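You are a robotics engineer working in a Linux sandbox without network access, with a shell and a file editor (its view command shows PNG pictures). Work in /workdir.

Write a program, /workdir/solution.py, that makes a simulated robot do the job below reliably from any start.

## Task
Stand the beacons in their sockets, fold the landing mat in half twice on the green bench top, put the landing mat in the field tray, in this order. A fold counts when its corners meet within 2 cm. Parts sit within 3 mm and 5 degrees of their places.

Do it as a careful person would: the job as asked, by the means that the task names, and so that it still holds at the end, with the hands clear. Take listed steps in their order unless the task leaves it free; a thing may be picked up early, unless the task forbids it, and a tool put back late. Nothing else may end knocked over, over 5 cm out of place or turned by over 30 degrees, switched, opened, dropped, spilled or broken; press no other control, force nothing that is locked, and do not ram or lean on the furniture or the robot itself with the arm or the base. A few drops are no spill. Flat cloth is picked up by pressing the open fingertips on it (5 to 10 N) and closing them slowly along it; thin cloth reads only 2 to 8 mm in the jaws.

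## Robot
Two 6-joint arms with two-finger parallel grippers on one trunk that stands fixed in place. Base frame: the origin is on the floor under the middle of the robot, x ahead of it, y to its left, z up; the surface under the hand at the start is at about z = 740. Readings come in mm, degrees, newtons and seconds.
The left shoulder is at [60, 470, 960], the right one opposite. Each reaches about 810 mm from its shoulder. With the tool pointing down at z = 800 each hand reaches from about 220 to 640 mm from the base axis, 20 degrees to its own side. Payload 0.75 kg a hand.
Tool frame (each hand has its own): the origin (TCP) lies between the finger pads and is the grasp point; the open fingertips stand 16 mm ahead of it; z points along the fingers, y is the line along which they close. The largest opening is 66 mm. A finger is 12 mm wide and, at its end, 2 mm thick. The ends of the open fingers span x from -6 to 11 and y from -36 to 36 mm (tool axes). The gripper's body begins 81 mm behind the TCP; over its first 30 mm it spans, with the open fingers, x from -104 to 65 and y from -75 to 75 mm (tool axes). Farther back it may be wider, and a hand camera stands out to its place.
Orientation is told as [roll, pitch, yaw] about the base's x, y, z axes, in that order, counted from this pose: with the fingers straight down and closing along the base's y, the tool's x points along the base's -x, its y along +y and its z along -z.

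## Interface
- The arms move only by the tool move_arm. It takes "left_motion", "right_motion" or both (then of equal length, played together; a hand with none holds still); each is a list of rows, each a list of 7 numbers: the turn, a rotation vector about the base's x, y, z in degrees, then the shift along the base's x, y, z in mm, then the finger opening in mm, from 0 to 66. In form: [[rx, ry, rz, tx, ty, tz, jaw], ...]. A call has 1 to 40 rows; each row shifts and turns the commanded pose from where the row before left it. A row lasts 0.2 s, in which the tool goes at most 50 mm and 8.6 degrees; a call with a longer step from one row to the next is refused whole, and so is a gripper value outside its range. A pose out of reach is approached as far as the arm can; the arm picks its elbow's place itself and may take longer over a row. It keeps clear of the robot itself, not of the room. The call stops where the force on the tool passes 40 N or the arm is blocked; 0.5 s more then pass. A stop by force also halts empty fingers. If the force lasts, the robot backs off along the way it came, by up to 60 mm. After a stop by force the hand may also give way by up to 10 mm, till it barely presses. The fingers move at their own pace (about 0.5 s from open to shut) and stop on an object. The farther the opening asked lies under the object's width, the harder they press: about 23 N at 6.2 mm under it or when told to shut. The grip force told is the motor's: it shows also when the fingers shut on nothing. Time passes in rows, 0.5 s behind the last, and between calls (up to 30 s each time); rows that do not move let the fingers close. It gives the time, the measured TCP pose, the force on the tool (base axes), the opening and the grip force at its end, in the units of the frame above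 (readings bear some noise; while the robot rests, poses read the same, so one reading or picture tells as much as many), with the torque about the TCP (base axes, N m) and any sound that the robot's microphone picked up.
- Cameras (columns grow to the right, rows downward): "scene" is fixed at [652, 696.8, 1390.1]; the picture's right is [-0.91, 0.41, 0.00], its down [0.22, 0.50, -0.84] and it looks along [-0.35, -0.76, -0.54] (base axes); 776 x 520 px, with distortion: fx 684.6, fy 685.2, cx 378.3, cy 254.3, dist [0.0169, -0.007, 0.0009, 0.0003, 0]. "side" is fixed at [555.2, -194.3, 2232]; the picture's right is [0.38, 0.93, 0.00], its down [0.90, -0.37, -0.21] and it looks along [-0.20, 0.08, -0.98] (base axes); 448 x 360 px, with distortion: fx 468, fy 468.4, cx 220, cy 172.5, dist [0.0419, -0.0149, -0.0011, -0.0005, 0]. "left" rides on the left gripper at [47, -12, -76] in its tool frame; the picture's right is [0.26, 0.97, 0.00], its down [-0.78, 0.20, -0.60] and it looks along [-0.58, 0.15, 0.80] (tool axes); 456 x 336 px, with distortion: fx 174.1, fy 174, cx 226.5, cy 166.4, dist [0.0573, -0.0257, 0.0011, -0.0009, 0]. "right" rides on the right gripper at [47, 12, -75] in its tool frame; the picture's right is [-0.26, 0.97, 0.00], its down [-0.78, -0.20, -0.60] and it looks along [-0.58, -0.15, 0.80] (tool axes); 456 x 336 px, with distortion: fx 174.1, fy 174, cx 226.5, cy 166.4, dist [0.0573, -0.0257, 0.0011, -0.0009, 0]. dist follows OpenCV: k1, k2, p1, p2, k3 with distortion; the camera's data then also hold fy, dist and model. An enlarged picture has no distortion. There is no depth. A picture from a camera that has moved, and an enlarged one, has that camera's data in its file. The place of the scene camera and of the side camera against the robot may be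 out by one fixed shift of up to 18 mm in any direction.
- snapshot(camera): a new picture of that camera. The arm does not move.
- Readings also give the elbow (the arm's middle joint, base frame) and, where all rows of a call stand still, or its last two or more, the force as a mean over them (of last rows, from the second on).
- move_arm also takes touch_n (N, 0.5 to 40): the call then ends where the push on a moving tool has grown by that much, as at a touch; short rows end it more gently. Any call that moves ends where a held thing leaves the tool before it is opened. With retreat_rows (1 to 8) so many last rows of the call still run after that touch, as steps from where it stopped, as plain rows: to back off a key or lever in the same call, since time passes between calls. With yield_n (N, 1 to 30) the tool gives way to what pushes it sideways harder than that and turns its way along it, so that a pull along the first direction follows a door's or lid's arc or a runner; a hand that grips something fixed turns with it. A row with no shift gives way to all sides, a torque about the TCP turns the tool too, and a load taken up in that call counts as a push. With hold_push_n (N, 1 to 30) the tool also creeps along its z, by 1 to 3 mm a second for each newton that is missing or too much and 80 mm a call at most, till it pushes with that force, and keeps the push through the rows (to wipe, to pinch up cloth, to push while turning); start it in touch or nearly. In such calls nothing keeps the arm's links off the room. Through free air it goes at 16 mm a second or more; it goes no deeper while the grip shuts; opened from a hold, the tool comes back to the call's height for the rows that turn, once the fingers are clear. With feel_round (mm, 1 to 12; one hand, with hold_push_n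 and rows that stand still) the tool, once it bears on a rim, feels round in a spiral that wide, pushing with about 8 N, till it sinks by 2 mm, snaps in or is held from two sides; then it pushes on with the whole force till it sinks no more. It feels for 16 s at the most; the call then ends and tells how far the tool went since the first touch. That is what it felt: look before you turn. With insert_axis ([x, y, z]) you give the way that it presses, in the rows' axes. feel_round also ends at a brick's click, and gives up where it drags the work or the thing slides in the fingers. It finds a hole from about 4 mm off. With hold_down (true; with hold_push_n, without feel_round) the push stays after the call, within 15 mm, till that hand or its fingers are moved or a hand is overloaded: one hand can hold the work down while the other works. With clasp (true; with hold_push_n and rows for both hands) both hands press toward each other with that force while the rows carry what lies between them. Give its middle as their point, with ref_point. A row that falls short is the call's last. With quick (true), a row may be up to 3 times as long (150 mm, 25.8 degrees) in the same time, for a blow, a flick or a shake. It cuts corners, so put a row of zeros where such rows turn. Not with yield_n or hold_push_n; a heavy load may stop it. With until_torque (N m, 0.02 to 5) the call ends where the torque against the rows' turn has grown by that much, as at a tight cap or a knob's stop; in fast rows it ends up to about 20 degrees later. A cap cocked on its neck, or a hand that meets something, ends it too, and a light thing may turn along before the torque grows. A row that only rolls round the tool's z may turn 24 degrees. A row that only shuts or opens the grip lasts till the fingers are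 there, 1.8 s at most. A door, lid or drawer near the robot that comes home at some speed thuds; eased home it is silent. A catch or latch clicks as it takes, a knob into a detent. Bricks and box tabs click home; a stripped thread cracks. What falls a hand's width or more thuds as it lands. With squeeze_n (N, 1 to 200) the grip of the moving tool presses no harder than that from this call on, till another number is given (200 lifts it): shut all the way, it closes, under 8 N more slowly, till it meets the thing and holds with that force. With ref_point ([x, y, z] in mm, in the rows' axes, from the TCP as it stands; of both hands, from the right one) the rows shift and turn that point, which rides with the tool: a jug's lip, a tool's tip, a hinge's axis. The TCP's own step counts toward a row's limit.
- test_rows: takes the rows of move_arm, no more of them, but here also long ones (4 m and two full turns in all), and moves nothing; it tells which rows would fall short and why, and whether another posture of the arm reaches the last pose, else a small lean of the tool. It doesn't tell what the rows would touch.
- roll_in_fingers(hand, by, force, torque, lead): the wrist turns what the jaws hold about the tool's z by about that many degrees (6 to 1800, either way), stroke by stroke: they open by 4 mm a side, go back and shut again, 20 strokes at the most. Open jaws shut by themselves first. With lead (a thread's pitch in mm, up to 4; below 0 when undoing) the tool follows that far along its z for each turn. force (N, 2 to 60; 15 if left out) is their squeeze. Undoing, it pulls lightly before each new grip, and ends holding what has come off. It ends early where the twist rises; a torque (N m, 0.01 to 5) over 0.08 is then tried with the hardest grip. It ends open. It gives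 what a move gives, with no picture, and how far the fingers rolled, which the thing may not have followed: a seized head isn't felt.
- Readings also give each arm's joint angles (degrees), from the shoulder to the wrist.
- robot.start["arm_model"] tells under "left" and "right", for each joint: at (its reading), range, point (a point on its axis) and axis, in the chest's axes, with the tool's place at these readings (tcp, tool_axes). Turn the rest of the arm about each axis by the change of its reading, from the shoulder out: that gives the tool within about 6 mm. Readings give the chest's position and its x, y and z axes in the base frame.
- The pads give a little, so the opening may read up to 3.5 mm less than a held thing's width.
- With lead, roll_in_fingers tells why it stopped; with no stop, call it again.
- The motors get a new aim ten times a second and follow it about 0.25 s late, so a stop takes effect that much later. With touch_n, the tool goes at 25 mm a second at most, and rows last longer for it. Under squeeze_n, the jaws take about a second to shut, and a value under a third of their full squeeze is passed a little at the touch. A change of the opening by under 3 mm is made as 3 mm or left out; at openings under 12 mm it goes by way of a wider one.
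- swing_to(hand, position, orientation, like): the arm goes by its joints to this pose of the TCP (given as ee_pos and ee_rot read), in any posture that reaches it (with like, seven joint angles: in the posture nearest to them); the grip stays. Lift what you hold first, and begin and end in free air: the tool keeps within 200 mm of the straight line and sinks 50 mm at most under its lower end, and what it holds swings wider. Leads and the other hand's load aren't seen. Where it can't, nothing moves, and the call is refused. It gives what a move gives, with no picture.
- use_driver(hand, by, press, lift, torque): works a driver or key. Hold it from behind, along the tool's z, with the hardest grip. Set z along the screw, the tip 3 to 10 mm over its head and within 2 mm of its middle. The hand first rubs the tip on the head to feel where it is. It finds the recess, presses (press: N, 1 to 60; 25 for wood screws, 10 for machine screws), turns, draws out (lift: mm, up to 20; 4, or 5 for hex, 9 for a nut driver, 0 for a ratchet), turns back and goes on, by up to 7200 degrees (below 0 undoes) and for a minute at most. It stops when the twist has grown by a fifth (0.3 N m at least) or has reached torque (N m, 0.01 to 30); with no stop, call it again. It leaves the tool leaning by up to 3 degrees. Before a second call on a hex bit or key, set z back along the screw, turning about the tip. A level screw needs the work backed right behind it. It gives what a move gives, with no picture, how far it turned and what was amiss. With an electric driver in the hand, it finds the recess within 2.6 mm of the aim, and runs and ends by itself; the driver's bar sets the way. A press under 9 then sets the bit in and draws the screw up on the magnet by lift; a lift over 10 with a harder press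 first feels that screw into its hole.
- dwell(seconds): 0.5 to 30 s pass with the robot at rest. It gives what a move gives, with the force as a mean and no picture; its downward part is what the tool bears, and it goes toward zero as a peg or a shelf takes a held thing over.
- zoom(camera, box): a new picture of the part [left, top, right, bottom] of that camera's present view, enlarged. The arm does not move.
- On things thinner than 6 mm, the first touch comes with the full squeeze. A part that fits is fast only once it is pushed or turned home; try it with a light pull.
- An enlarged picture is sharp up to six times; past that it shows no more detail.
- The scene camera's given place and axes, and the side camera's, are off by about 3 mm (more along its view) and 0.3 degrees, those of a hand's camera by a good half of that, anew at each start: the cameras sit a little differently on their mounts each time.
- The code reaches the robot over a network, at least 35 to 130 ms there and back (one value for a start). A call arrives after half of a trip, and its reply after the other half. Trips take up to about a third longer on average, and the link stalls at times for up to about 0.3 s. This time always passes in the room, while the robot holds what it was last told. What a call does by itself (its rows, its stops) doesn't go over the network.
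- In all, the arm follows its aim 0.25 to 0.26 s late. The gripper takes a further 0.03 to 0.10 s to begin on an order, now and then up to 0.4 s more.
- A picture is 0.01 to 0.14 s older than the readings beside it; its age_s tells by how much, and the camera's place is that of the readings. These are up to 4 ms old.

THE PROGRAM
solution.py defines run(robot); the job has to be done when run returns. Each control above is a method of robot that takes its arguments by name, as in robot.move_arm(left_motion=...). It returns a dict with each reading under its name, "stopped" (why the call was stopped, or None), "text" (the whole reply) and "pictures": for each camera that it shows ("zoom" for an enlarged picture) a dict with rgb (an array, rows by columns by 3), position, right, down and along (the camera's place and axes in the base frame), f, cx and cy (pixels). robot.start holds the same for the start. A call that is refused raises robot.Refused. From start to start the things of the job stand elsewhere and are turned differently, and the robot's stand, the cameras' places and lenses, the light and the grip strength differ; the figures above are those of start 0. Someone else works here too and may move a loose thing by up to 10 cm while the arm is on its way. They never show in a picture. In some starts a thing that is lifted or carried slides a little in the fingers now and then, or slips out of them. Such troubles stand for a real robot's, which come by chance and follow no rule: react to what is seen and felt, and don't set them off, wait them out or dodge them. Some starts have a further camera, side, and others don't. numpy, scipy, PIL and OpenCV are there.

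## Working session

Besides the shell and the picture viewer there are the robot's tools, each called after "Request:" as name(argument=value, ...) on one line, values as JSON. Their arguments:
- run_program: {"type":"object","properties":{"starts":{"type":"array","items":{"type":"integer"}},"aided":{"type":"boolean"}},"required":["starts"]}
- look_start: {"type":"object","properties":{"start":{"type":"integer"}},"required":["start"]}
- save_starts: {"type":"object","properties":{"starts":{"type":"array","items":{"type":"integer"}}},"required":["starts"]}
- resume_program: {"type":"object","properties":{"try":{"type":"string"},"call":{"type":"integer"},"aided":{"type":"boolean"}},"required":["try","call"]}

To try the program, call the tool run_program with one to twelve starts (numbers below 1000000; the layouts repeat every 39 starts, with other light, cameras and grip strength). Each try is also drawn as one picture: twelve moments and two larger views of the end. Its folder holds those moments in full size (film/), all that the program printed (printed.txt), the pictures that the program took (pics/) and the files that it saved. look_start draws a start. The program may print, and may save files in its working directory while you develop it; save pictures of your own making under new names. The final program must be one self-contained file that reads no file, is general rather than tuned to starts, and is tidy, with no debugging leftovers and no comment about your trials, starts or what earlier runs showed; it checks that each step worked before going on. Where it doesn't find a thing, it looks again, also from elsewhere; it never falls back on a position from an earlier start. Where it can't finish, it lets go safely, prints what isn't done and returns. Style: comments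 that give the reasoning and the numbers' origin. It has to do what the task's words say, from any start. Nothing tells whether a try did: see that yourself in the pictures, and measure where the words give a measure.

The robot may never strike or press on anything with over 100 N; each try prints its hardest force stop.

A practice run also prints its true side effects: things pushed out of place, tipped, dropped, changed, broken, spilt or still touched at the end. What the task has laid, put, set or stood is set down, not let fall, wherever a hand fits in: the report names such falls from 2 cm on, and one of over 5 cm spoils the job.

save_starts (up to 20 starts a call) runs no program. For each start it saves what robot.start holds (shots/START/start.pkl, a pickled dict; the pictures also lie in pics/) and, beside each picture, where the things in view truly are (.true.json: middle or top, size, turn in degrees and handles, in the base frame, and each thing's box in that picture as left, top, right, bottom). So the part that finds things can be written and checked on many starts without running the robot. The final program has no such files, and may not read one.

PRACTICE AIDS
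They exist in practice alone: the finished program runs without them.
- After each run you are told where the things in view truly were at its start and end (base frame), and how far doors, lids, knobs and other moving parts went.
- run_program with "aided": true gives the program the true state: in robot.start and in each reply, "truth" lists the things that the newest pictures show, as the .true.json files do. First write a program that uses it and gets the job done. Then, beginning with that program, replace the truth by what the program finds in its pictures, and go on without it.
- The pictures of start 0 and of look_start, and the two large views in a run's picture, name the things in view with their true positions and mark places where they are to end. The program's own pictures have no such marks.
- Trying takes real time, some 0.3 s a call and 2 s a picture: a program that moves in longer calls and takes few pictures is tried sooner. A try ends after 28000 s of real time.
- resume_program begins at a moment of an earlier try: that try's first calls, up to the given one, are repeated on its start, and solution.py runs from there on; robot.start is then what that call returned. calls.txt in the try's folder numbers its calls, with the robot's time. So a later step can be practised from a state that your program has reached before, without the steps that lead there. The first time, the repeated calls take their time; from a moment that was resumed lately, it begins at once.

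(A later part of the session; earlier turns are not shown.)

Request:
run_program(starts=[1,17,3,6,7,20,11,14,16,19,24,33], aided=true)

```text
start 1: the program ran to its end; ended at 290 s after 297 calls; force stops 0; side effects: none; picture: runs/038_start1/film.png
truly, at the start (base frame, mm): landing beacon middle [468.0, -121.0, 769.0], turned 71.0 degrees; landing beacon middle [392.0, -150.0, 769.0], turned -169.0 degrees; landing beacon middle [476.0, -273.0, 769.0], turned -33.0 degrees; landing mat middle [494.0, 86.0, 746.0], its own corners [[301.0, 219.0, 740.0], [343.0, -115.0, 753.0], [621.0, 99.0, 741.0], [659.0, 259.0, 740.0]], 81% lying open; green bench top top [548.0, -120.0, 740.0], turned -90.0 degrees; field tray top [426.0, -445.0, 744.0], turned -90.0 degrees; field tray middle [399.0, -445.0, 754.0], turned -90.0 degrees
truly, at the end (base frame, mm): landing beacon middle [272.0, -374.0, 773.0], turned 71.0 degrees; landing beacon middle [271.0, -446.0, 773.0], turned -167.0 degrees; landing beacon middle [272.0, -519.0, 773.0], turned -34.0 degrees; landing mat middle [419.0, 134.0, 744.0], its own corners [[397.0, 312.0, 741.0], [321.0, -18.0, 740.0], [345.0, -34.0, 740.0], [393.0, 316.0, 740.0]], 40% lying open; green bench top top [548.0, -120.0, 740.0], turned -90.0 degrees; field tray top [424.0, -445.0, 744.0], turned -90.0 degrees; field tray middle [397.0, -446.0, 754.0], turned -90.0 degrees
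GAVE UP the mat could not be pinched

start 17: the program ran to its end; ended at 177 s after 175 calls; force stops 0; side effects: landing mat is still touched; picture: runs/038_start17/film.png
truly, at the start (base frame, mm): landing beacon middle [424.0, -99.0, 769.0], turned 54.0 degrees; landing beacon middle [465.0, -223.0, 769.0], turned 15.0 degrees; landing beacon middle [271.0, -117.0, 769.0], turned -71.0 degrees; landing mat middle [494.0, 101.0, 746.0], its own corners [[324.0, 262.0, 740.0], [314.0, -74.0, 753.0], [621.0, 95.0, 741.0], [683.0, 245.0, 740.0]], 81% lying open; green bench top top [548.0, -120.0, 740.0], turned -90.0 degrees; field tray top [426.0, -445.0, 744.0], turned -90.0 degrees; field tray middle [399.0, -445.0, 754.0], turned -90.0 degrees
truly, at the end (base frame, mm): landing beacon middle [279.0, -375.0, 773.0], turned 53.0 degrees; landing beacon middle [279.0, -519.0, 773.0], turned 13.0 degrees; landing beacon middle [279.0, -447.0, 773.0], turned -72.0 degrees; landing mat middle [463.0, 64.0, 770.0], its own corners [[324.0, 198.0, 740.0], [371.0, -70.0, 868.0], [610.0, -109.0, 740.0], [618.0, 248.0, 740.0]], 77% lying open; green bench top top [548.0, -120.0, 740.0], turned -90.0 degrees; field tray top [432.0, -445.0, 744.0], turned -89.0 degrees; two-way radio middle [763.0, 400.0, 832.0], turned -94.0 degrees; field tray middle [405.0, -445.0, 754.0], turned -89.0 degrees
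GAVE UP the mat slipped out of the fingers

start 3: the program ran to its end; ended at 275 s after 273 calls; force stops 0; side effects: none; picture: runs/038_start3/film.png
truly, at the start (base frame, mm): landing beacon middle [329.0, -92.0, 770.0], turned -7.0 degrees; landing beacon middle [402.0, -257.0, 769.0], turned 87.0 degrees; landing beacon middle [287.0, -202.0, 769.0], turned 90.0 degrees; landing mat middle [461.0, 110.0, 746.0], its own corners [[249.0, 216.0, 740.0], [343.0, -113.0, 740.0], [581.0, 135.0, 741.0], [598.0, 306.0, 740.0]], 84% lying open; green bench top top [548.0, -120.0, 740.0], turned -90.0 degrees; field tray top [426.0, -445.0, 744.0], turned -90.0 degrees; field tray middle [399.0, -445.0, 754.0], turned -90.0 degrees
truly, at the end (base frame, mm): landing beacon middle [273.0, -373.0, 773.0], turned -7.0 degrees; landing beacon middle [273.0, -518.0, 773.0], turned 85.0 degrees; landing beacon middle [273.0, -446.0, 773.0], turned 91.0 degrees; landing mat middle [426.0, 134.0, 744.0], its own corners [[395.0, 300.0, 742.0], [354.0, -34.0, 740.0], [354.0, -33.0, 740.0], [388.0, 308.0, 740.0]], 38% lying open; green bench top top [548.0, -120.0, 740.0], turned -90.0 degrees; field tray top [426.0, -445.0, 744.0], turned -90.0 degrees; field tray middle [399.0, -445.0, 754.0], turned -90.0 degrees
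GAVE UP the mat could not be pinched

start 6: the program ran to its end; ended at 268 s after 261 calls; force stops 0; side effects: none; picture: runs/038_start6/film.png
truly, at the start (base frame, mm): landing beacon middle [551.0, -129.0, 769.0], turned 43.0 degrees; landing beacon middle [634.0, -231.0, 769.0], turned -40.0 degrees; landing beacon middle [537.0, -257.0, 769.0], turned 158.0 degrees; landing mat middle [409.0, 155.0, 746.0], its own corners [[208.0, 274.0, 740.0], [273.0, -57.0, 751.0], [534.0, 176.0, 741.0], [562.0, 339.0, 740.0]], 82% lying open; green bench top top [548.0, -120.0, 740.0], turned -90.0 degrees; field tray top [426.0, -445.0, 744.0], turned -90.0 degrees; field tray middle [399.0, -445.0, 754.0], turned -90.0 degrees
truly, at the end (base frame, mm): landing beacon middle [273.0, -373.0, 773.0], turned 44.0 degrees; landing beacon middle [273.0, -445.0, 773.0], turned -55.0 degrees; landing beacon middle [274.0, -517.0, 773.0], turned 143.0 degrees; landing mat middle [385.0, 128.0, 748.0], its own corners [[320.0, 278.0, 740.0], [319.0, -57.0, 740.0], [392.0, -14.0, 740.0], [472.0, 219.0, 740.0]], 38% lying open; green bench top top [548.0, -120.0, 740.0], turned -90.0 degrees; field tray top [426.0, -445.0, 744.0], turned -90.0 degrees; field tray middle [399.0, -445.0, 754.0], turned -90.0 degrees
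GAVE UP the mat could not be pinched

start 7: the program ran to its end; ended at 248 s after 234 calls; force stops 0; side effects: landing mat is still touched; picture: runs/038_start7/film.png
truly, at the start (base frame, mm): landing beacon middle [272.0, -239.0, 769.0], turned 27.0 degrees; landing beacon middle [366.0, -99.0, 769.0], turned -70.0 degrees; landing beacon middle [423.0, -178.0, 769.0], turned 81.0 degrees; landing mat middle [480.0, 147.0, 746.0], its own corners [[300.0, 297.0, 740.0], [312.0, -40.0, 753.0], [608.0, 149.0, 741.0], [660.0, 304.0, 740.0]], 81% lying open; green bench top top [548.0, -120.0, 740.0], turned -90.0 degrees; field tray top [426.0, -445.0, 744.0], turned -90.0 degrees; field tray middle [399.0, -445.0, 754.0], turned -90.0 degrees
truly, at the end (base frame, mm): landing beacon middle [273.0, -516.0, 773.0], turned 26.0 degrees; landing beacon middle [274.0, -371.0, 773.0], turned -71.0 degrees; landing beacon middle [273.0, -443.0, 773.0], turned 79.0 degrees; landing mat middle [386.0, 120.0, 758.0], its own corners [[334.0, 271.0, 741.0], [404.0, -13.0, 741.0], [388.0, 31.0, 804.0], [442.0, 266.0, 752.0]], 30% lying open; green bench top top [548.0, -120.0, 740.0], turned -90.0 degrees; field tray top [426.0, -444.0, 744.0], turned -90.0 degrees
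GAVE UP the mat slipped out of the fingers

start 20: the program ran to its end; ended at 278 s after 270 calls; force stops 0; side effects: none; picture: runs/038_start20/film.png
truly, at the start (base frame, mm): landing beacon middle [581.0, -246.0, 769.0], turned 111.0 degrees; landing beacon middle [480.0, -294.0, 769.0], turned 92.0 degrees; landing beacon middle [421.0, -218.0, 769.0], turned 106.0 degrees; landing mat middle [477.0, 102.0, 746.0], its own corners [[311.0, 267.0, 740.0], [294.0, -69.0, 752.0], [604.0, 93.0, 741.0], [670.0, 243.0, 740.0]], 82% lying open; green bench top top [548.0, -170.0, 740.0], turned -90.0 degrees; field tray top [426.0, -495.0, 744.0], turned -90.0 degrees; field tray middle [399.0, -495.0, 754.0], turned -90.0 degrees
truly, at the end (base frame, mm): landing beacon middle [275.0, -423.0, 773.0], turned 113.0 degrees; landing beacon middle [276.0, -567.0, 773.0], turned 93.0 degrees; landing beacon middle [276.0, -495.0, 773.0], turned 103.0 degrees; landing mat middle [395.0, 140.0, 747.0], its own corners [[321.0, 294.0, 740.0], [362.0, -31.0, 741.0], [368.0, -28.0, 740.0], [441.0, 291.0, 740.0]], 34% lying open; green bench top top [548.0, -170.0, 740.0], turned -90.0 degrees; field tray top [428.0, -494.0, 744.0], turned -90.0 degrees; two-way radio middle [763.0, 350.0, 832.0], turned -94.0 degrees
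GAVE UP the mat could not be pinched

start 11: the program ran to its end; ended at 323 s after 337 calls; force stops 0; side effects: none; picture: runs/038_start11/film.png
truly, at the start (base frame, mm): landing beacon middle [335.0, -239.0, 769.0], turned 69.0 degrees; landing beacon middle [434.0, -226.0, 769.0], turned 67.0 degrees; landing beacon middle [502.0, -154.0, 769.0], turned 67.0 degrees; landing mat middle [448.0, 129.0, 746.0], its own corners [[281.0, 293.0, 740.0], [266.0, -44.0, 751.0], [574.0, 120.0, 741.0], [640.0, 271.0, 740.0]], 82% lying open; green bench top top [548.0, -120.0, 740.0], turned -90.0 degrees; field tray top [426.0, -445.0, 744.0], turned -90.0 degrees; field tray middle [399.0, -445.0, 754.0], turned -90.0 degrees
truly, at the end (base frame, mm): landing beacon middle [285.0, -517.0, 773.0], turned 70.0 degrees; landing beacon middle [284.0, -445.0, 773.0], turned 72.0 degrees; landing beacon middle [284.0, -373.0, 773.0], turned 68.0 degrees; landing mat middle [407.0, 139.0, 744.0], its own corners [[379.0, 307.0, 741.0], [340.0, -19.0, 741.0], [330.0, -25.0, 740.0], [377.0, 310.0, 740.0]], 41% lying open; green bench top top [548.0, -120.0, 740.0], turned -90.0 degrees; field tray top [437.0, -445.0, 744.0], turned -90.0 degrees
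GAVE UP the mat could not be pinched

start 14: the program ran to its end; ended at 262 s after 261 calls; force stops 0; side effects: landing mat is still touched; picture: runs/038_start14/film.png
truly, at the start (base frame, mm): landing beacon middle [407.0, -307.0, 769.0], turned -122.0 degrees; landing beacon middle [339.0, -234.0, 769.0], turned -28.0 degrees; landing beacon middle [316.0, -157.0, 769.0], turned 126.0 degrees; landing mat middle [469.0, 65.0, 746.0], its own corners [[307.0, 235.0, 740.0], [281.0, -102.0, 751.0], [596.0, 51.0, 741.0], [665.0, 204.0, 740.0]], 82% lying open; green bench top top [548.0, -170.0, 740.0], turned -90.0 degrees; field tray top [426.0, -495.0, 744.0], turned -90.0 degrees; field tray middle [399.0, -495.0, 754.0], turned -90.0 degrees
truly, at the end (base frame, mm): landing beacon middle [274.0, -566.0, 773.0], turned -123.0 degrees; landing beacon middle [274.0, -495.0, 773.0], turned -13.0 degrees; landing beacon middle [273.0, -423.0, 773.0], turned 132.0 degrees; landing mat middle [409.0, 139.0, 754.0], its own corners [[338.0, 288.0, 740.0], [429.0, -21.0, 740.0], [439.0, -1.0, 750.0], [427.0, 283.0, 761.0]], 26% lying open; green bench top top [548.0, -170.0, 740.0], turned -90.0 degrees; field tray top [426.0, -495.0, 744.0], turned -90.0 degrees
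GAVE UP the mat slipped out of the fingers

start 16: the program ran to its end; ended at 213 s after 221 calls; force stops 0; side effects: landing mat is still touched; picture: runs/038_start16/film.png
truly, at the start (base frame, mm): landing beacon middle [328.0, -244.0, 769.0], turned -168.0 degrees; landing beacon middle [367.0, -95.0, 769.0], turned 20.0 degrees; landing beacon middle [492.0, -114.0, 769.0], turned 45.0 degrees; landing mat middle [456.0, 183.0, 746.0], its own corners [[251.0, 296.0, 740.0], [327.0, -33.0, 752.0], [581.0, 209.0, 741.0], [603.0, 371.0, 740.0]], 82% lying open; green bench top top [548.0, -120.0, 740.0], turned -90.0 degrees; field tray top [426.0, -445.0, 744.0], turned -90.0 degrees; field tray middle [399.0, -445.0, 754.0], turned -90.0 degrees
truly, at the end (base frame, mm): landing beacon middle [273.0, -517.0, 773.0], turned -165.0 degrees; landing beacon middle [273.0, -445.0, 773.0], turned 17.0 degrees; landing beacon middle [274.0, -373.0, 773.0], turned 46.0 degrees; landing mat middle [400.0, 87.0, 769.0], its own corners [[353.0, 240.0, 741.0], [324.0, -57.0, 818.0], [325.0, -62.0, 813.0], [388.0, 238.0, 740.0]], 28% lying open; green bench top top [548.0, -120.0, 740.0], turned -90.0 degrees; field tray top [426.0, -445.0, 744.0], turned -90.0 degrees; field tray middle [399.0, -445.0, 754.0], turned -90.0 degrees
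GAVE UP the mat slipped out of the fingers

start 19: the program ran to its end; ended at 223 s after 213 calls; force stops 1, the hardest at 40 N; side effects: landing mat is still touched; picture: runs/038_start19/film.png
truly, at the start (base frame, mm): landing beacon middle [316.0, -177.0, 769.0], turned -125.0 degrees; landing beacon middle [485.0, -252.0, 769.0], turned 173.0 degrees; landing beacon middle [488.0, -166.0, 769.0], turned -165.0 degrees; landing mat middle [478.0, 93.0, 746.0], its own corners [[282.0, 221.0, 740.0], [333.0, -113.0, 753.0], [604.0, 109.0, 741.0], [638.0, 269.0, 740.0]], 81% lying open; green bench top top [548.0, -120.0, 740.0], turned -90.0 degrees; field tray top [426.0, -445.0, 744.0], turned -90.0 degrees; field tray middle [399.0, -445.0, 754.0], turned -90.0 degrees
truly, at the end (base frame, mm): landing beacon middle [272.0, -507.0, 773.0], turned -124.0 degrees; landing beacon middle [274.0, -436.0, 773.0], turned 175.0 degrees; landing beacon middle [275.0, -365.0, 773.0], turned -167.0 degrees; landing mat middle [401.0, 96.0, 752.0], its own corners [[347.0, 253.0, 744.0], [368.0, -82.0, 750.0], [350.0, -81.0, 740.0], [351.0, 256.0, 743.0]], 32% lying open; green bench top top [548.0, -120.0, 740.0], turned -90.0 degrees; field tray top [426.0, -439.0, 744.0], turned -91.0 degrees; field tray middle [399.0, -439.0, 754.0], turned -91.0 degrees
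Trying again: the beacon is no longer where it stood
GAVE UP the mat slipped out of the fingers

start 24: the program ran to its end; ended at 109 s after 97 calls; force stops 3, the hardest at 52 N; side effects: none; picture: runs/038_start24/film.png
truly, at the start (base frame, mm): landing beacon middle [364.0, -251.0, 769.0], turned 166.0 degrees; landing beacon middle [421.0, -139.0, 769.0], turned 14.0 degrees; landing beacon middle [504.0, -220.0, 769.0], turned 31.0 degrees; landing mat middle [472.0, 88.0, 746.0], its own corners [[341.0, 282.0, 740.0], [258.0, -44.0, 752.0], [594.0, 55.0, 741.0], [688.0, 189.0, 740.0]], 81% lying open; green bench top top [548.0, -120.0, 740.0], turned -90.0 degrees; field tray top [426.0, -445.0, 744.0], turned -90.0 degrees; field tray middle [399.0, -445.0, 754.0], turned -90.0 degrees
truly, at the end (base frame, mm): landing beacon middle [663.0, -238.0, 768.0], turned -5.0 degrees; landing beacon middle [422.0, -139.0, 769.0], turned 14.0 degrees; landing beacon middle [496.0, -222.0, 769.0], turned 25.0 degrees; landing mat middle [472.0, 88.0, 746.0], its own corners [[340.0, 282.0, 740.0], [258.0, -44.0, 752.0], [594.0, 55.0, 741.0], [688.0, 189.0, 740.0]], 81% lying open; green bench top top [548.0, -120.0, 740.0], turned -90.0 degrees; field tray top [561.0, -240.0, 784.0], turned -173.0 degrees; field tray middle [560.0, -213.0, 794.0], turned -173.0 degrees
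Trying again: the beacon is not in the fingers
Trying again: the beacon is not in the fingers
Trying again: the beacon is not in the fingers
Trying again: the beacon is not in the fingers
GAVE UP the field tray was not found

start 33: the program ran to its end; ended at 255 s after 243 calls; force stops 1, the hardest at 40 N; side effects: landing mat is still touched; picture: runs/038_start33/film.png
truly, at the start (base frame, mm): landing beacon middle [564.0, -150.0, 769.0], turned -107.0 degrees; landing beacon middle [364.0, -136.0, 769.0], turned 24.0 degrees; landing beacon middle [494.0, -253.0, 769.0], turned 145.0 degrees; landing mat middle [409.0, 142.0, 746.0], its own corners [[268.0, 329.0, 740.0], [203.0, -2.0, 751.0], [533.0, 114.0, 741.0], [620.0, 254.0, 740.0]], 81% lying open; green bench top top [548.0, -120.0, 740.0], turned -90.0 degrees; field tray top [426.0, -445.0, 744.0], turned -90.0 degrees; field tray middle [399.0, -445.0, 754.0], turned -90.0 degrees
truly, at the end (base frame, mm): landing beacon middle [273.0, -372.0, 773.0], turned -105.0 degrees; landing beacon middle [274.0, -444.0, 773.0], turned 23.0 degrees; landing beacon middle [273.0, -516.0, 773.0], turned 144.0 degrees; landing mat middle [384.0, 128.0, 750.0], its own corners [[309.0, 282.0, 740.0], [402.0, -11.0, 740.0], [410.0, 13.0, 754.0], [413.0, 288.0, 747.0]], 35% lying open; green bench top top [548.0, -120.0, 740.0], turned -90.0 degrees; field tray top [426.0, -445.0, 744.0], turned -90.0 degrees
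GAVE UP the mat slipped out of the fingers
```

```bash
cd /workdir; for s in 1 17 3 6 7 20 11 14 16 19 33; do echo == $s; grep -E "^(VAR|LAID |HANG1|HALF|BEFORE|PINNED|FOLD1|PINCH|F2 holds|PEEL|ASTRIDE|GRASPED|  jaws|  gap|  off|DRAWN|GAVE)" runs/038_start$s/log.txt | cut -c1-170; done
```

```text
== 1
VAR end (35, 95, 8) False 42 60.0
PINCH [('left', 0.0, 14.3, 14, [330, 212, 758]), ('right', 1.5, 21.4, 15, [368, -88, 759])]
PINCH [('left', 0.0, 16.7, 16, [323, 217, 759])]
PINCH [('left', 1.8, 21.6, 17, [314, 211, 758])]
LAID [[293, 188, 120], [289, -156, 153], [510, -157, 0], [484, 194, 0]] tips [[289, 177, 120], [289, -155, 121]] far 351 open 0.58
HANG1 [[236, 289, 347], [230, -49, 380], [270, -32, 72], [241, 294, 100]] tips [[231, 276, 346], [229, -44, 347]] far 329 open 0.08
HALF [[571, 293, 119], [558, -51, 142], [331, -34, 0], [377, 310, 0]] tips [[566, 281, 119], [568, -43, 118]] far 347 open 0.61
BEFORE [[400, 303, 8], [353, -21, 36], [344, -38, 0], [391, 309, 0]] tips [[395, 292, 7], [352, -19, 6]] far 350 open 0.39
FOLD1 err [4, -4, 1] [-24, 16, 0] open 0.4
F2 holds [[321, -18], [484, -38]] 15 gap 8 true [[319, -22, 0], [343, -38, 0]]
PINCH [('right', 0.0, 16.1, -16, [470, -17, 759])]
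PINCH [('right', 0.0, 16.5, -14, [472, -19, 756])]
PINCH [('right', 0.0, 16.9, -13, [472, -18, 757])]
GAVE UP the mat could not be pinched
== 17
VAR loop (35, 95, 8) False 42 60.0
PINCH [('left', 1.5, 21.9, 15, [352, 250, 759]), ('right', 1.8, 22.4, 16, [340, -43, 759])]
GAVE UP the mat slipped out of the fingers
== 3
VAR end (45, 90, 10) False 42 44.0
PINCH [('left', 0.0, 21.9, 19, [282, 206, 759]), ('right', 1.8, 20.1, 14, [367, -96, 759])]
PINCH [('left', 1.8, 19.7, 17, [302, 210, 759])]
LAID [[289, 187, 119], [282, -162, 114], [515, -138, 0], [478, 213, 0]] tips [[289, 177, 120], [291, -155, 119]] far 353 open 0.61
HANG1 [[232, 288, 344], [216, -52, 340], [258, -33, 74], [257, 311, 104]] tips [[233, 275, 347], [228, -44, 345]] far 345 open 0.11
HALF [[563, 291, 117], [565, -55, 109], [347, -39, 4], [377, 304, 2]] tips [[564, 285, 119], [569, -44, 115]] far 344 open 0.57
BEFORE [[394, 294, 4], [355, -38, 3], [351, -39, 3], [384, 303, 0]] tips [[396, 287, 7], [365, -30, 7]] far 343 open 0.38
FOLD1 err [7, -8, 2] [0, -1, 0] open 0.38
F2 holds [[350, -37], [495, -48]] 15 gap 0 true [[351, -40, 0], [351, -39, 0]]
PINCH [('right', 0.0, 16.4, -23, [479, -23, 763])]
PINCH [('right', 0.0, 21.5, -7, [470, 0, 765])]
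PINCH [('right', 0.0, 3.5, -13, [450, -12, 761])]
GAVE UP the mat could not be pinched
== 6
VAR loop (45, 90, 10) False 25 44.0
PINCH [('left', 0.0, 24.5, 15, [275, 297, 760]), ('right', 1.9, 18.6, 13, [306, -4, 757])]
PINCH [('left', 1.9, 18.9, 18, [294, 294, 759])]
LAID [[276, 177, 123], [290, -173, 128], [488, -131, 0], [416, 191, 0]] tips [[285, 177, 132], [289, -156, 123]] far 330 open 0.5
HANG1 [[224, 280, 337], [232, -64, 350], [268, -23, 101], [241, 282, 128]] tips [[232, 277, 345], [231, -46, 346]] far 306 open 0.08
HALF [[558, 283, 110], [569, -62, 107], [383, -19, 10], [452, 238, 0]] tips [[568, 280, 118], [568, -44, 109]] far 266 open 0.46
BEFORE [[309, 279, 1], [326, -61, 11], [383, -14, 5], [464, 219, 0]] tips [[324, 275, 6], [325, -43, 6]] far 247 open 0.36
FOLD1 err [-152, 59, 0] [-73, -43, 0] open 0.38
F2 holds [[301, -51], [432, -10]] 10 gap 32 true [[310, -57, 0], [383, -14, 0]]
PINCH [('right', 0.0, 6.3, 12, [422, 4, 769])]
PINCH [('right', 0.0, 17.6, 12, [424, 5, 758])]
PINCH [('right', 0.0, 17.6, 13, [417, -3, 759])]
GAVE UP the mat could not be pinched
== 7
VAR end (35, 110, 22) False 25 60.0
PINCH [('left', 0.0, 19.3, 15, [335, 283, 760]), ('right', 1.8, 20.1, 17, [343, -13, 757])]
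PINCH [('left', 1.8, 20.7, 14, [351, 278, 759])]
LAID [[289, 178, 118], [285, -173, 124], [473, -143, 0], [436, 195, 0]] tips [[293, 174, 123], [290, -155, 125]] far 339 open 0.44
HANG1 [[230, 286, 340], [226, -62, 342], [263, -25, 106], [271, 268, 121]] tips [[228, 278, 345], [231, -46, 344]] far 293 open 0.1
HALF [[561, 287, 111], [565, -58, 110], [387, -35, 11], [426, 285, 16]] tips [[565, 280, 116], [567, -41, 119]] far 322 open 0.44
BEFORE [[319, 285, 0], [319, -61, 2], [384, -39, 2], [432, 295, 13]] tips [[324, 281, 6], [325, -42, 4]] far 337 open 0.39
FOLD1 err [-114, -11, -12] [-73, -14, 0] open 0.4
F2 holds [[306, -49], [465, -37]] 5 gap 46 true [[309, -52, 0], [382, -38, 0]]
PINCH [('right', 1.8, 19.9, -13, [447, -11, 741])]
PEEL [[335, 271, 1], [390, -25, 0], [383, 24, 70], [442, 266, 12]] tips [[322, -35, 91], [394, 55, 66]] far 255 open 0.3
  gap [0, 0, 0] spare 57 stand 51
ASTRIDE [[335, 271, 1], [403, -15, 2], [394, 39, 60], [442, 266, 12]] tips [[392, 22, 18], [395, 52, 65]] far 236 open 0.3
  off [2, 0]
GRASPED [[335, 271, 1], [403, -14, 1], [388, 30, 64], [443, 266, 12]] tips [[389, 23, 20], [395, 53, 66]] far 247 open 0.3
  jaws 0.0 [[14, -37, -19], [-2, 7, 44]]
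GAVE UP the mat slipped out of the fingers
== 20
VAR loop (35, 110, 22) False 25 60.0
PINCH [('left', 0.0, 22.1, 15, [349, 243, 760]), ('right', 1.9, 19.7, 14, [330, -52, 759])]
PINCH [('left', 1.9, 19.8, 15, [357, 239, 758])]
LAID [[287, 176, 127], [275, -169, 115], [484, -150, 0], [460, 193, 0]] tips [[287, 175, 128], [292, -157, 123]] far 343 open 0.5
HANG1 [[225, 280, 340], [224, -59, 328], [262, -27, 102], [251, 270, 106]] tips [[231, 279, 345], [230, -47, 344]] far 297 open 0.09
HALF [[567, 289, 113], [556, -45, 94], [367, -27, 0], [444, 275, 0]] tips [[567, 283, 116], [565, -41, 117]] far 312 open 0.48
BEFORE [[326, 289, 2], [368, -31, 0], [370, -33, 1], [443, 285, 3]] tips [[327, 280, 8], [373, -15, 9]] far 326 open 0.33
FOLD1 err [-120, 3, 0] [-6, -3, 1] open 0.34
F2 holds [[356, 100], [477, 195]] 45 gap 58 true [[365, -37, 1], [371, -34, 0]]
PINCH [('right', 0.0, 11.0, -90, [435, 121, 923])]
PINCH [('right', 0.0, 19.2, -80, [431, 121, 742])]
PINCH [('right', 0.0, 18.7, -80, [430, 120, 763])]
GAVE UP the mat could not be pinched
== 11
VAR end (35, 95, 8) True 42 44.0
PINCH [('left', 0.0, 24.6, 15, [317, 277, 759]), ('right', 1.7, 19.9, 15, [302, -28, 757])]
PINCH [('left', 1.7, 19.3, 16, [318, 282, 759])]
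LAID [[287, 181, 116], [290, -168, 121], [519, -147, 0], [485, 201, 0]] tips [[289, 176, 118], [289, -157, 120]] far 349 open 0.62
HANG1 [[223, 279, 343], [233, -58, 348], [268, -39, 64], [243, 301, 95]] tips [[229, 276, 346], [232, -44, 347]] far 342 open 0.1
HALF [[569, 291, 115], [566, -55, 114], [326, -29, 4], [368, 308, 0]] tips [[569, 287, 118], [569, -47, 118]] far 339 open 0.62
BEFORE [[387, 305, 5], [338, -20, 10], [331, -27, 1], [380, 310, 0]] tips [[387, 299, 8], [340, -11, 9]] far 340 open 0.41
PINNED [[385, 304, 0], [347, -19, 1], [333, -24, 0], [383, 308, 0]] tips [[405, 295, 1], [358, -10, 1]] far 335 open 0.41
FOLD1 err [2, -3, 1] [10, 6, 1] open 0.41
F2 holds [[333, -23], [472, -38]] 10 gap 3 true [[341, -20, 1], [331, -26, 0]]
PINCH [('right', 0.0, 2.9, -12, [457, -15, 764])]
PINCH [('right', 0.0, 3.2, -13, [436, -6, 763])]
PINCH [('right', 0.0, 24.7, -13, [429, -4, 764])]
GAVE UP the mat could not be pinched
== 14
VAR loop (35, 95, 8) True 42 44.0
PINCH [('left', 0.0, 17.7, 15, [336, 219, 759]), ('right', 1.9, 17.4, 13, [308, -85, 761])]
PINCH [('left', 1.9, 17.5, 16, [350, 208, 759])]
LAID [[285, 188, 120], [286, -170, 115], [498, -141, 0], [473, 197, 0]] tips [[288, 177, 122], [291, -156, 119]] far 338 open 0.54
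HANG1 [[229, 287, 342], [227, -59, 342], [257, -33, 83], [256, 294, 103]] tips [[232, 278, 346], [230, -47, 347]] far 327 open 0.08
HALF [[563, 292, 116], [564, -56, 107], [350, -31, 0], [423, 289, 5]] tips [[566, 283, 118], [566, -45, 114]] far 328 open 0.54
BEFORE [[322, 289, 6], [358, -31, 1], [356, -34, 0], [429, 286, 19]] tips [[328, 278, 7], [359, -17, 5]] far 328 open 0.29
PINNED [[320, 288, 0], [357, -25, 0], [357, -28, 0], [430, 286, 15]] tips [[346, 280, 0], [381, -9, 1]] far 322 open 0.3
FOLD1 err [-109, 8, -16] [-1, 1, 0] open 0.31
F2 holds [[349, -12], [465, -31]] 10 gap 24 true [[356, -30, 0], [357, -31, 0]]
PINCH [('right', 0.0, 17.0, 14, [457, -18, 758])]
PINCH [('right', 1.9, 17.3, 15, [450, -21, 758])]
PEEL [[334, 286, 0], [424, -23, 1], [435, 4, 17], [424, 282, 21]] tips [[365, 2, 92], [409, 42, 55]] far 278 open 0.25
  gap [0, 0, 0] spare 36 stand 61
ASTRIDE [[334, 286, 0], [424, -23, 0], [439, -1, 7], [423, 282, 21]] tips [[417, 3, 73], [420, 33, 52]] far 283 open 0.26
  off [-4, -8]
GRASPED [[334, 287, 0], [424, -23, 0], [434, -2, 10], [423, 282, 21]] tips [[414, 2, 70], [419, 35, 55]] far 284 open 0.26
  jaws 0.0 [[10, -25, -70], [20, -4, -60]]
GAVE UP the mat slipped out of the fingers
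== 16
VAR end (45, 90, 10) True 42 60.0
PINCH [('left', 1.8, 19.5, 18, [283, 285, 759]), ('right', 1.8, 20.3, 15, [348, -5, 758])]
LAID [[289, 187, 118], [288, -173, 114], [512, -177, 7], [520, 170, 0]] tips [[289, 176, 119], [289, -155, 123]] far 347 open 0.62
HANG1 [[234, 287, 342], [229, -64, 338], [272, -58, 74], [258, 271, 68]] tips [[234, 276, 345], [231, -44, 346]] far 329 open 0.09
HALF [[562, 291, 115], [565, -56, 103], [334, -63, 0], [337, 269, 0]] tips [[564, 281, 118], [569, -43, 118]] far 331 open 0.63
BEFORE [[353, 261, 5], [332, -68, 1], [327, -68, 0], [349, 267, 0]] tips [[355, 250, 8], [339, -50, 5]] far 335 open 0.4
PINNED [[352, 261, 0], [330, -63, 0], [324, -65, 0], [386, 260, 0]] tips [[375, 249, 0], [359, -48, 1]] far 330 open 0.39
FOLD1 err [-30, 2, 1] [7, -1, 5] open 0.4
F2 holds [[323, -63], [463, -84]] 0 gap 47 true [[329, -69, 5], [322, -68, 0]]
PINCH [('right', 1.8, 19.8, -14, [446, -63, 758])]
PEEL [[350, 234, 1], [313, -57, 76], [312, -61, 71], [384, 233, 0]] tips [[337, -49, 87], [398, -1, 97]] far 310 open 0.28
  gap [25, 6, 11] spare 14 stand 30
ASTRIDE [[349, 235, 1], [314, -61, 75], [315, -65, 70], [384, 233, 0]] tips [[330, -48, 5], [397, 0, 99]] far 313 open 0.28
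  off [-1, -2]
GRASPED [[349, 235, 1], [320, -63, 78], [321, -68, 73], [384, 233, 0]] tips [[330, -47, 22], [397, 0, 100]] far 315 open 0.28
  jaws 0.0 [[-10, -15, 56], [-9, -20, 51]]
GAVE UP the mat slipped out of the fingers
== 19
VAR loop (45, 90, 10) True 25 60.0
PINCH [('left', 1.6, 23.1, 13, [313, 220, 760]), ('right', 1.8, 23.0, 15, [357, -83, 758])]
LAID [[284, 182, 119], [284, -173, 114], [524, -171, 8], [526, 169, 0]] tips [[289, 177, 121], [290, -158, 118]] far 339 open 0.66
HANG1 [[222, 282, 345], [224, -63, 345], [265, -56, 67], [248, 266, 64]] tips [[230, 279, 346], [230, -45, 348]] far 322 open 0.11
HALF [[566, 288, 113], [564, -63, 106], [329, -63, 0], [338, 272, 8]] tips [[566, 284, 116], [565, -47, 113]] far 334 open 0.66
BEFORE [[351, 273, 2], [334, -69, 0], [327, -64, 0], [347, 274, 2]] tips [[354, 266, 5], [340, -53, 3]] far 338 open 0.4
PINNED [[352, 271, 0], [332, -64, 0], [328, -60, 0], [347, 273, 0]] tips [[376, 262, 2], [360, -49, 0]] far 333 open 0.39
FOLD1 err [2, -4, -1] [6, -4, 3] open 0.39
F2 holds [[326, -61], [472, -68]] 0 gap 49 true [[332, -69, 3], [326, -65, 0]]
PINCH [('right', 1.8, 23.1, 13, [460, -57, 759])]
PEEL [[344, 258, 4], [355, -66, 50], [352, -71, 29], [347, 262, 4]] tips [[341, -47, 87], [395, 4, 99]] far 333 open 0.3
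  gap [0, 0, 0] spare 2 stand 51
ASTRIDE [[343, 259, 3], [365, -78, 10], [347, -76, 0], [346, 262, 3]] tips [[357, -51, 43], [392, -8, 59]] far 337 open 0.32
  off [-7, -1]
GRASPED [[343, 259, 4], [365, -77, 11], [347, -76, 0], [347, 262, 4]] tips [[355, -48, 44], [392, -7, 60]] far 337 open 0.32
  jaws 0.0 [[10, -29, -33], [-8, -28, -44]]
GAVE UP the mat slipped out of the fingers
== 33
VAR loop (35, 110, 22) True 25 44.0
PINCH [('left', 0.0, 17.1, 14, [333, 311, 760]), ('right', 1.7, 23.1, 17, [288, 21, 759])]
PINCH [('left', 1.9, 23.0, 14, [352, 303, 759])]
LAID [[287, 181, 118], [286, -173, 118], [465, -154, 0], [446, 173, 0]] tips [[291, 177, 118], [290, -157, 121]] far 328 open 0.45
HANG1 [[223, 282, 340], [226, -63, 342], [276, -21, 105], [221, 265, 118]] tips [[231, 276, 345], [230, -46, 346]] far 290 open 0.1
HALF [[566, 291, 115], [566, -54, 107], [408, 14, 10], [415, 289, 13]] tips [[567, 280, 118], [568, -41, 119]] far 274 open 0.44
BEFORE [[320, 286, 2], [318, -58, 1], [370, -3, 0], [418, 290, 6]] tips [[325, 278, 7], [324, -41, 4]] far 296 open 0.39
PINNED [[317, 287, 0], [319, -54, 0], [379, 5, 3], [416, 290, 7]] tips [[343, 278, 0], [348, -36, 1]] far 286 open 0.41
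FOLD1 err [-107, -8, -7] [-57, -58, -3] open 0.42
F2 holds [[315, -51], [461, -43]] 5 gap 53 true [[319, -56, 0], [376, 2, 3]]
PINCH [('right', 1.7, 22.8, 13, [450, -34, 763])]
PEEL [[311, 278, 0], [409, -7, 0], [389, 12, 43], [416, 284, 7]] tips [[330, -36, 85], [398, 40, 83]] far 275 open 0.33
  gap [0, 0, 0] spare 56 stand 51
ASTRIDE [[311, 278, 0], [406, -15, 1], [411, 7, 16], [415, 284, 7]] tips [[397, 7, 29], [401, 27, 40]] far 276 open 0.35
  off [-1, -18]
GRASPED [[311, 278, 0], [405, -16, 0], [413, 8, 14], [415, 284, 7]] tips [[397, 5, 28], [402, 26, 39]] far 275 open 0.35
  jaws 0.2 [[8, -21, -28], [16, 3, -14]]
GAVE UP the mat slipped out of the fingers
```

```bash
cd /workdir && python3 dev/kv.py 4 360 0 runs/038_start{1,3,6,7,20,11,14,16,19,33}/k*_F1.pkl
```

```text
(no output)
```

```bash
cd /workdir && python3 dev/kv.py 3 440 0,1,2 runs/038_start{16,19}/k*_PEEL.pkl runs/038_start16/k*_ASTRIDE.pkl && cp view/a.png view/b.png && python3 dev/kv.py 5 300 0 runs/038_start{1,3,6,7,20,11,14,16,19,33}/k*_F1.pkl
```

```text
(no output)
```

View /workdir/view/b.png

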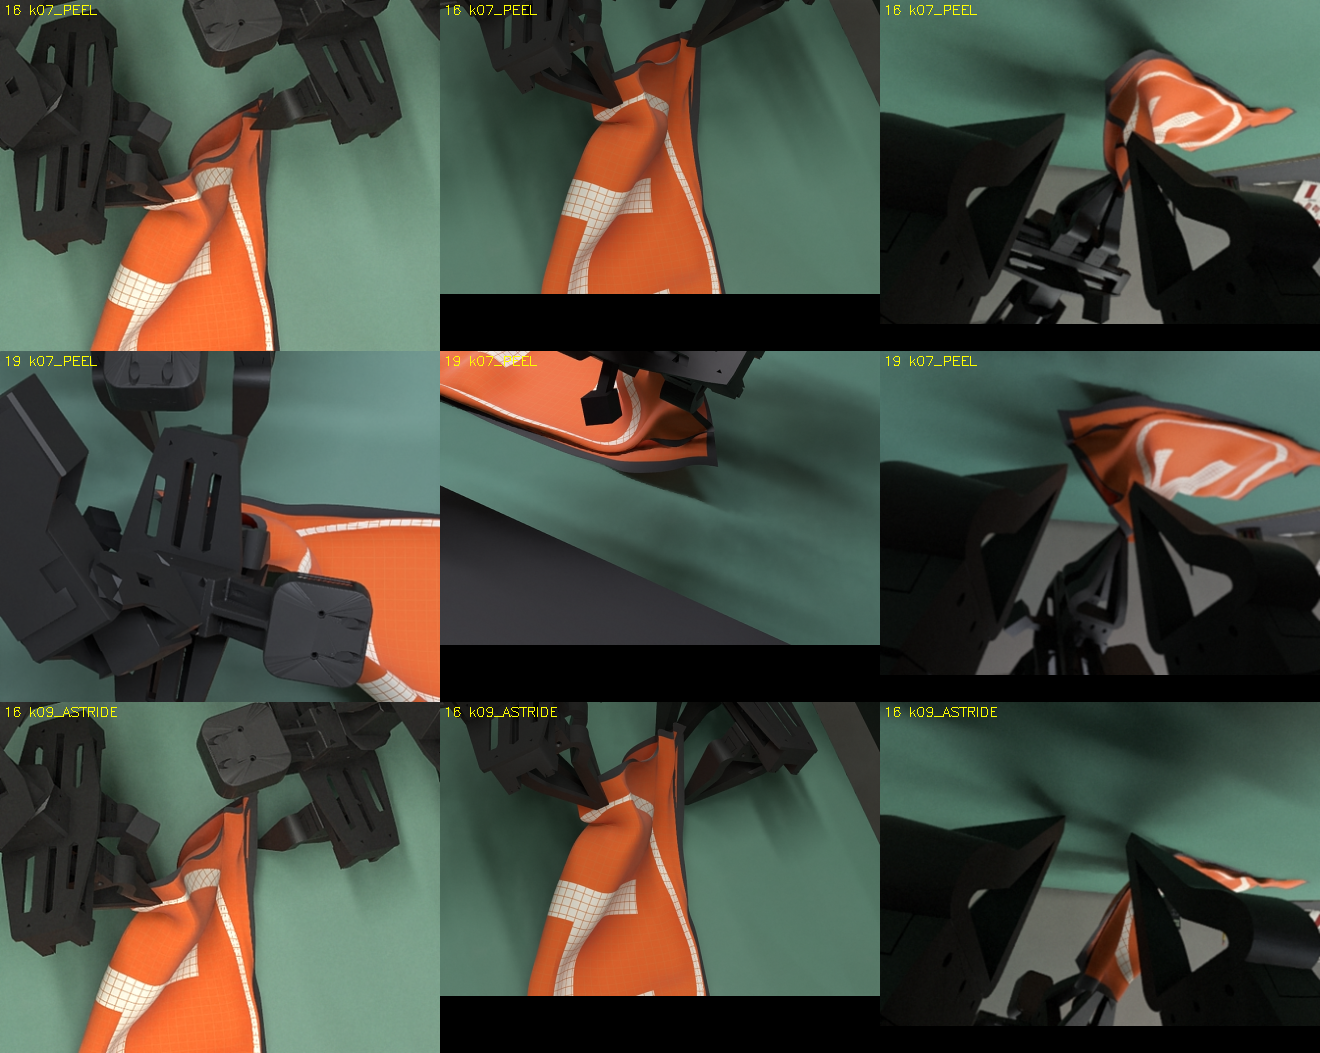

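View /workdir/view/a.png

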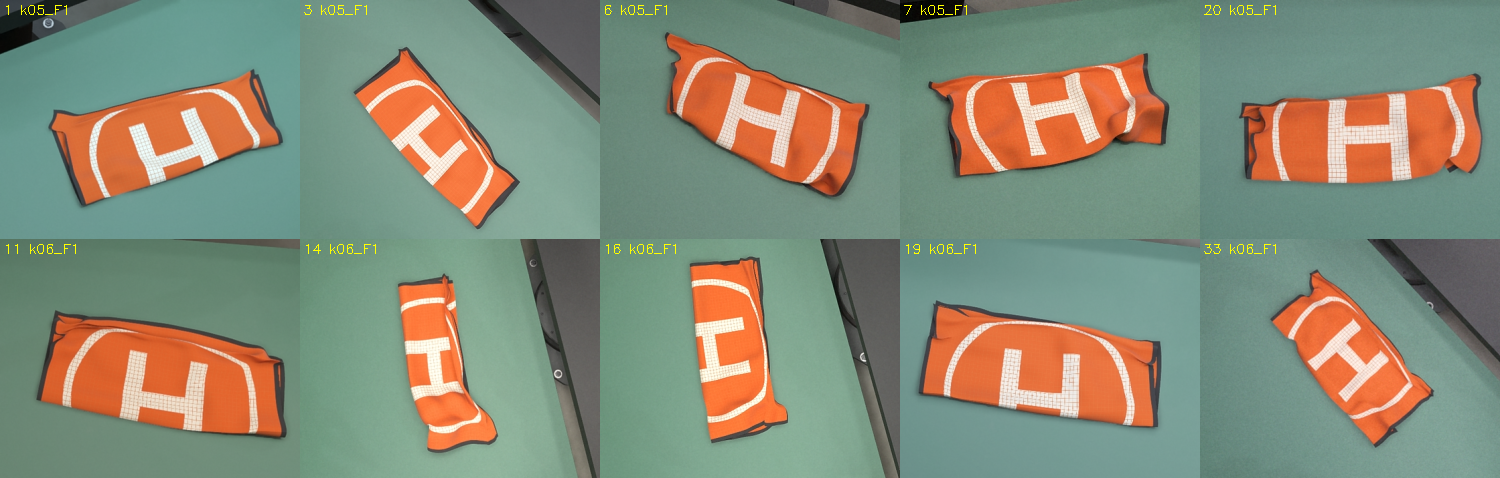

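```bash
cd /workdir
for r in 037 029; do for s in 1 17 3 6 7 20 11 14 16 19 24 33; do f=runs/${r}_start$s/log.txt; [ -f $f ] && { echo "$r $s $(grep ^VAR $f)"; grep -E "^(FOLD1|HANG2|F2=)" $f | cut -c1-125; }; done; done
```

```text
037 1 VAR rev 28 30
FOLD1 err [7, 1, -1] [-5, 0, 7] open 0.43
HANG2 [[363, 92, 11], [326, 40, 32], [286, 78, 50], [308, 72, 45]] tips [[332, 61, 168], [448, 59, 161]] far 23 open 0.07
F2= [[37, 32, 11], [13, -4, 7], [-38, -17, 11], [-13, -10, 11]] at [310, -5] spread 90 flat 90 open 0.23
037 17 VAR mid 28 30
FOLD1 err [-90, -4, 0] [-80, -6, 0] open 0.44
HANG2 [[303, 100, 46], [336, 58, 43], [363, 60, 33], [386, 59, 24]] tips [[320, 61, 166], [386, 61, 163]] far 24 open 0.09
F2= [[-71, -6, 0], [-7, -13, 7], [36, 3, 15], [41, 16, 4]] at [339, 2] spread 114 flat 114 open 0.19
037 3 VAR rev 48 30
FOLD1 err [14, -2, 4] [-9, 6, 13] open 0.47
HANG2 [[285, 80, 58], [273, 19, 59], [419, -3, 6], [394, 90, 0]] tips [[298, 60, 167], [405, 60, 162]] far 95 open 0.14
F2= [[-77, -10, 3], [-61, -48, 0], [65, -10, 0], [74, 67, 43]] at [359, -2] spread 183 flat 178 open 0.22
037 6 VAR mid 48 30
FOLD1 err [-59, 19, 4] [-36, 21, -1] open 0.42
HANG2 [[313, 87, 67], [321, 41, 76], [364, 52, 12], [379, 54, 31]] tips [[337, 61, 168], [407, 60, 162]] far 24 open 0.09
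F2= [[-78, -24, 0], [20, -45, 4], [35, 46, 0], [23, 24, 7]] at [343, -21] spread 132 flat 132 open 0.18
037 7 VAR rev 28 36
FOLD1 err [-1, 2, 4] [20, -1, 0] open 0.43
HANG2 [[419, 95, 12], [342, 35, 31], [280, 46, 90], [407, 62, 3]] tips [[340, 61, 168], [453, 60, 165]] far 154 open 0.09
F2= [[55, 45, 2], [-19, -11, 15], [-79, -66, 0], [43, 31, 6]] at [349, -10] spread 174 flat 174 open 0.22
037 20 VAR mid 28 36
FOLD1 err [-87, 49, -11] [-72, 10, -1] open 0.41
HANG2 [[315, 80, 23], [305, 18, 50], [355, 41, 13], [383, 66, 42]] tips [[321, 61, 167], [406, 61, 163]] far 47 open 0.08
F2= [[-27, 19, 4], [-32, -28, 11], [12, 11, 4], [48, -2, 36]] at [347, 7] spread 88 flat 84 open 0.17
037 11 VAR rev 48 36
FOLD1 err [-1, -3, 10] [4, 12, 16] open 0.44
HANG2 [[283, 88, 59], [367, -12, 13], [281, 66, 24], [280, 80, 58]] tips [[308, 60, 168], [423, 62, 166]] far 36 open 0.11
F2= [[-17, -1, 10], [47, -21, 0], [-14, 22, 0], [-17, -1, 2]] at [310, -4] spread 74 flat 74 open 0.19
037 14 VAR mid 48 36
FOLD1 err [-36, 9, 2] [-76, -6, 0] open 0.47
HANG2 [[286, 77, 41], [300, 1, 75], [374, 50, 11], [366, 53, 26]] tips [[315, 61, 167], [413, 62, 167]] far 17 open 0.1
F2= [[-48, 2, 2], [-26, -46, 0], [36, 20, 1], [39, 24, 0]] at [330, -3] spread 96 flat 96 open 0.2
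037 16 VAR rev 28 24
FOLD1 err [6, -5, 13] [-21, 15, -15] open 0.41
HANG2 [[306, 84, 43], [326, 39, 12], [308, 58, 13], [276, 63, 47]] tips [[323, 60, 166], [423, 61, 165]] far 46 open 0.09
F2= [[-14, -3, 11], [30, -2, 13], [6, 15, 7], [-23, -9, 0]] at [305, 1] spread 55 flat 53 open 0.17
037 19 VAR mid 28 24
FOLD1 err [-4, 7, 1] [-63, -5, 0] open 0.39
HANG2 [[332, 86, 42], [301, 26, 51], [343, 77, 46], [331, 76, 51]] tips [[334, 62, 166], [440, 59, 167]] far 13 open 0.06
F2= [[2, 28, 0], [-16, -33, 0], [11, -3, 9], [3, 9, 0]] at [329, -14] spread 64 flat 64 open 0.15
037 24 VAR rev 48 24
FOLD1 err [4, 1, 10] [2, 3, 0] open 0.45
HANG2 [[280, 75, 60], [301, 7, 69], [287, 38, 39], [282, 67, 52]] tips [[317, 61, 168], [426, 61, 155]] far 32 open 0.09
F2= [[-13, 27, 14], [26, -57, 0], [-8, -1, 3], [-5, 30, 9]] at [305, -31] spread 94 flat 93 open 0.18
037 33 VAR mid 48 24
FOLD1 err [-37, 21, 0] [-51, 11, 0] open 0.44
029 1 VAR A back 60.0 38
FOLD1 err [7, 0, 14] [2, 5, 9] open 0.44
HANG2 [[413, 105, 27], [410, 74, 25], [396, 15, 1], [324, 12, 0]] tips [[320, 82, 161], [408, 83, 161]] far 72 open 0.12
F2= [[45, -2, 14], [25, -12, 3], [1, -5, 12], [-72, 20, 0]] at [360, 6] spread 120 flat 119 open 0.2
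029 17 VAR B back 60.0 38
FOLD1 err [5, 1, 6] [-1, 3, 9] open 0.43
HANG2 [[499, -70, 31], [464, -40, 20], [492, -73, 5], [500, -48, 29]] tips [[491, 10, 158], [489, -75, 156]] far 35 open 0.09
F2= [[-6, -15, 11], [-5, 15, 6], [13, -8, 5], [-1, 9, 13]] at [420, -86] spread 30 flat 30 open 0.18
029 3 VAR A fore 60.0 38
FOLD1 err [-3, -1, 4] [-23, 5, 7] open 0.45
HANG2 [[399, 80, 32], [405, 43, 28], [434, 42, 7], [405, 64, 15]] tips [[316, 81, 157], [414, 56, 167]] far 37 open 0.09
F2= [[-13, -1, 16], [-9, -20, 0], [22, 13, 0], [-1, 8, 6]] at [429, -4] spread 45 flat 45 open 0.17
029 6 VAR B fore 60.0 38
FOLD1 err [-4, -5, 1] [0, 4, 3] open 0.43
HANG2 [[512, -94, 34], [445, -101, 33], [449, -117, 35], [494, -97, 27]] tips [[490, 8, 157], [488, -86, 160]] far 49 open 0.
F2= [[2, 10, 10], [-4, -11, 0], [-4, -19, 11], [5, 20, 11]] at [399, -110] spread 40 flat 40 open 0.18
029 7 VAR A back 52.0 38
FOLD1 err [-1, -2, 8] [17, 16, 4] open 0.45
HANG2 [[401, 94, 24], [445, 40, 32], [425, 78, 0], [382, 78, 3]] tips [[320, 82, 162], [420, 83, 160]] far 43 open 0.09
F2= [[12, -8, 12], [17, -38, 0], [3, 27, 13], [-31, 19, 9]] at [391, 10] spread 75 flat 74 open 0.21
029 20 VAR B back 52.0 38
FOLD1 err [11, -1, 2] [9, 2, 4] open 0.45
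HANG2 [[486, -76, 17], [476, -64, 13], [412, 41, 0], [527, 45, 2]] tips [[493, 10, 163], [491, -80, 157]] far 115 open 0.14
F2= [[-9, -88, 2], [-10, -51, 4], [-12, 76, 0], [30, 64, 39]] at [419, -22] spread 164 flat 164 open 0.21
029 11 VAR A fore 52.0 38
FOLD1 err [1, -2, 2] [3, 14, 10] open 0.46
HANG2 [[399, 114, 21], [405, 78, 17], [371, 65, 0], [391, 102, 15]] tips [[320, 82, 164], [424, 82, 152]] far 44 open 0.1
F2= [[17, -6, 3], [5, -22, 0], [-21, 25, 0], [-1, 3, 0]] at [416, 14] spread 55 flat 55 open 0.2
029 14 VAR B fore 52.0 38
FOLD1 err [7, -9, 0] [-4, 2, 11] open 0.45
HANG2 [[504, -86, 28], [440, -96, 22], [445, -64, 0], [483, -36, 2]] tips [[491, 10, 158], [490, -85, 158]] far 47 open 0.11
F2= [[-14, -14, 11], [-19, -38, 16], [19, -1, 0], [14, 52, 3]] at [427, -66] spread 97 flat 96 open 0.22
029 16 VAR A back 60.0 30
FOLD1 err [22, -3, 2] [7, 8, 20] open 0.45
HANG2 [[394, 115, 24], [399, 48, 29], [391, 66, 9], [349, 67, 9]] tips [[319, 82, 161], [411, 80, 162]] far 42 open 0.08
F2= [[35, 15, 0], [-9, -26, 0], [1, 21, 0], [-27, -9, 1]] at [369, -6] spread 67 flat 67 open 0.18
029 19 VAR B back 60.0 30
FOLD1 err [3, -2, 9] [-3, 4, 11] open 0.45
HANG2 [[532, -90, 47], [483, -74, 24], [520, -101, 28], [520, -88, 45]] tips [[491, 11, 156], [490, -96, 158]] far 21 open 0.
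F2= [[-5, -8, 7], [-1, 19, 5], [11, -12, 0], [-4, 1, 1]] at [403, -106] spread 33 flat 32 open 0.18
029 24 VAR A fore 60.0 30
FOLD1 err [-3, 3, 2] [11, 8, 10] open 0.43
HANG2 [[400, 111, 29], [428, 61, 22], [416, 33, 0], [356, 45, 0]] tips [[320, 82, 167], [416, 81, 161]] far 61 open 0.11
F2= [[8, -14, 11], [38, -15, 0], [6, 14, 0], [-53, 16, 0]] at [401, 19] spread 96 flat 96 open 0.21
029 33 VAR B fore 60.0 30
FOLD1 err [9, 0, 0] [-18, 5, 8] open 0.43
HANG2 [[506, -76, 34], [445, -76, 52], [439, -64, 7], [485, -58, 22]] tips [[490, 10, 159], [490, -93, 163]] far 48 open 0.11
F2= [[0, -21, 0], [-38, -1, 0], [13, 5, 0], [26, 18, 16]] at [411, -66] spread 69 flat 67 open 0.19
```

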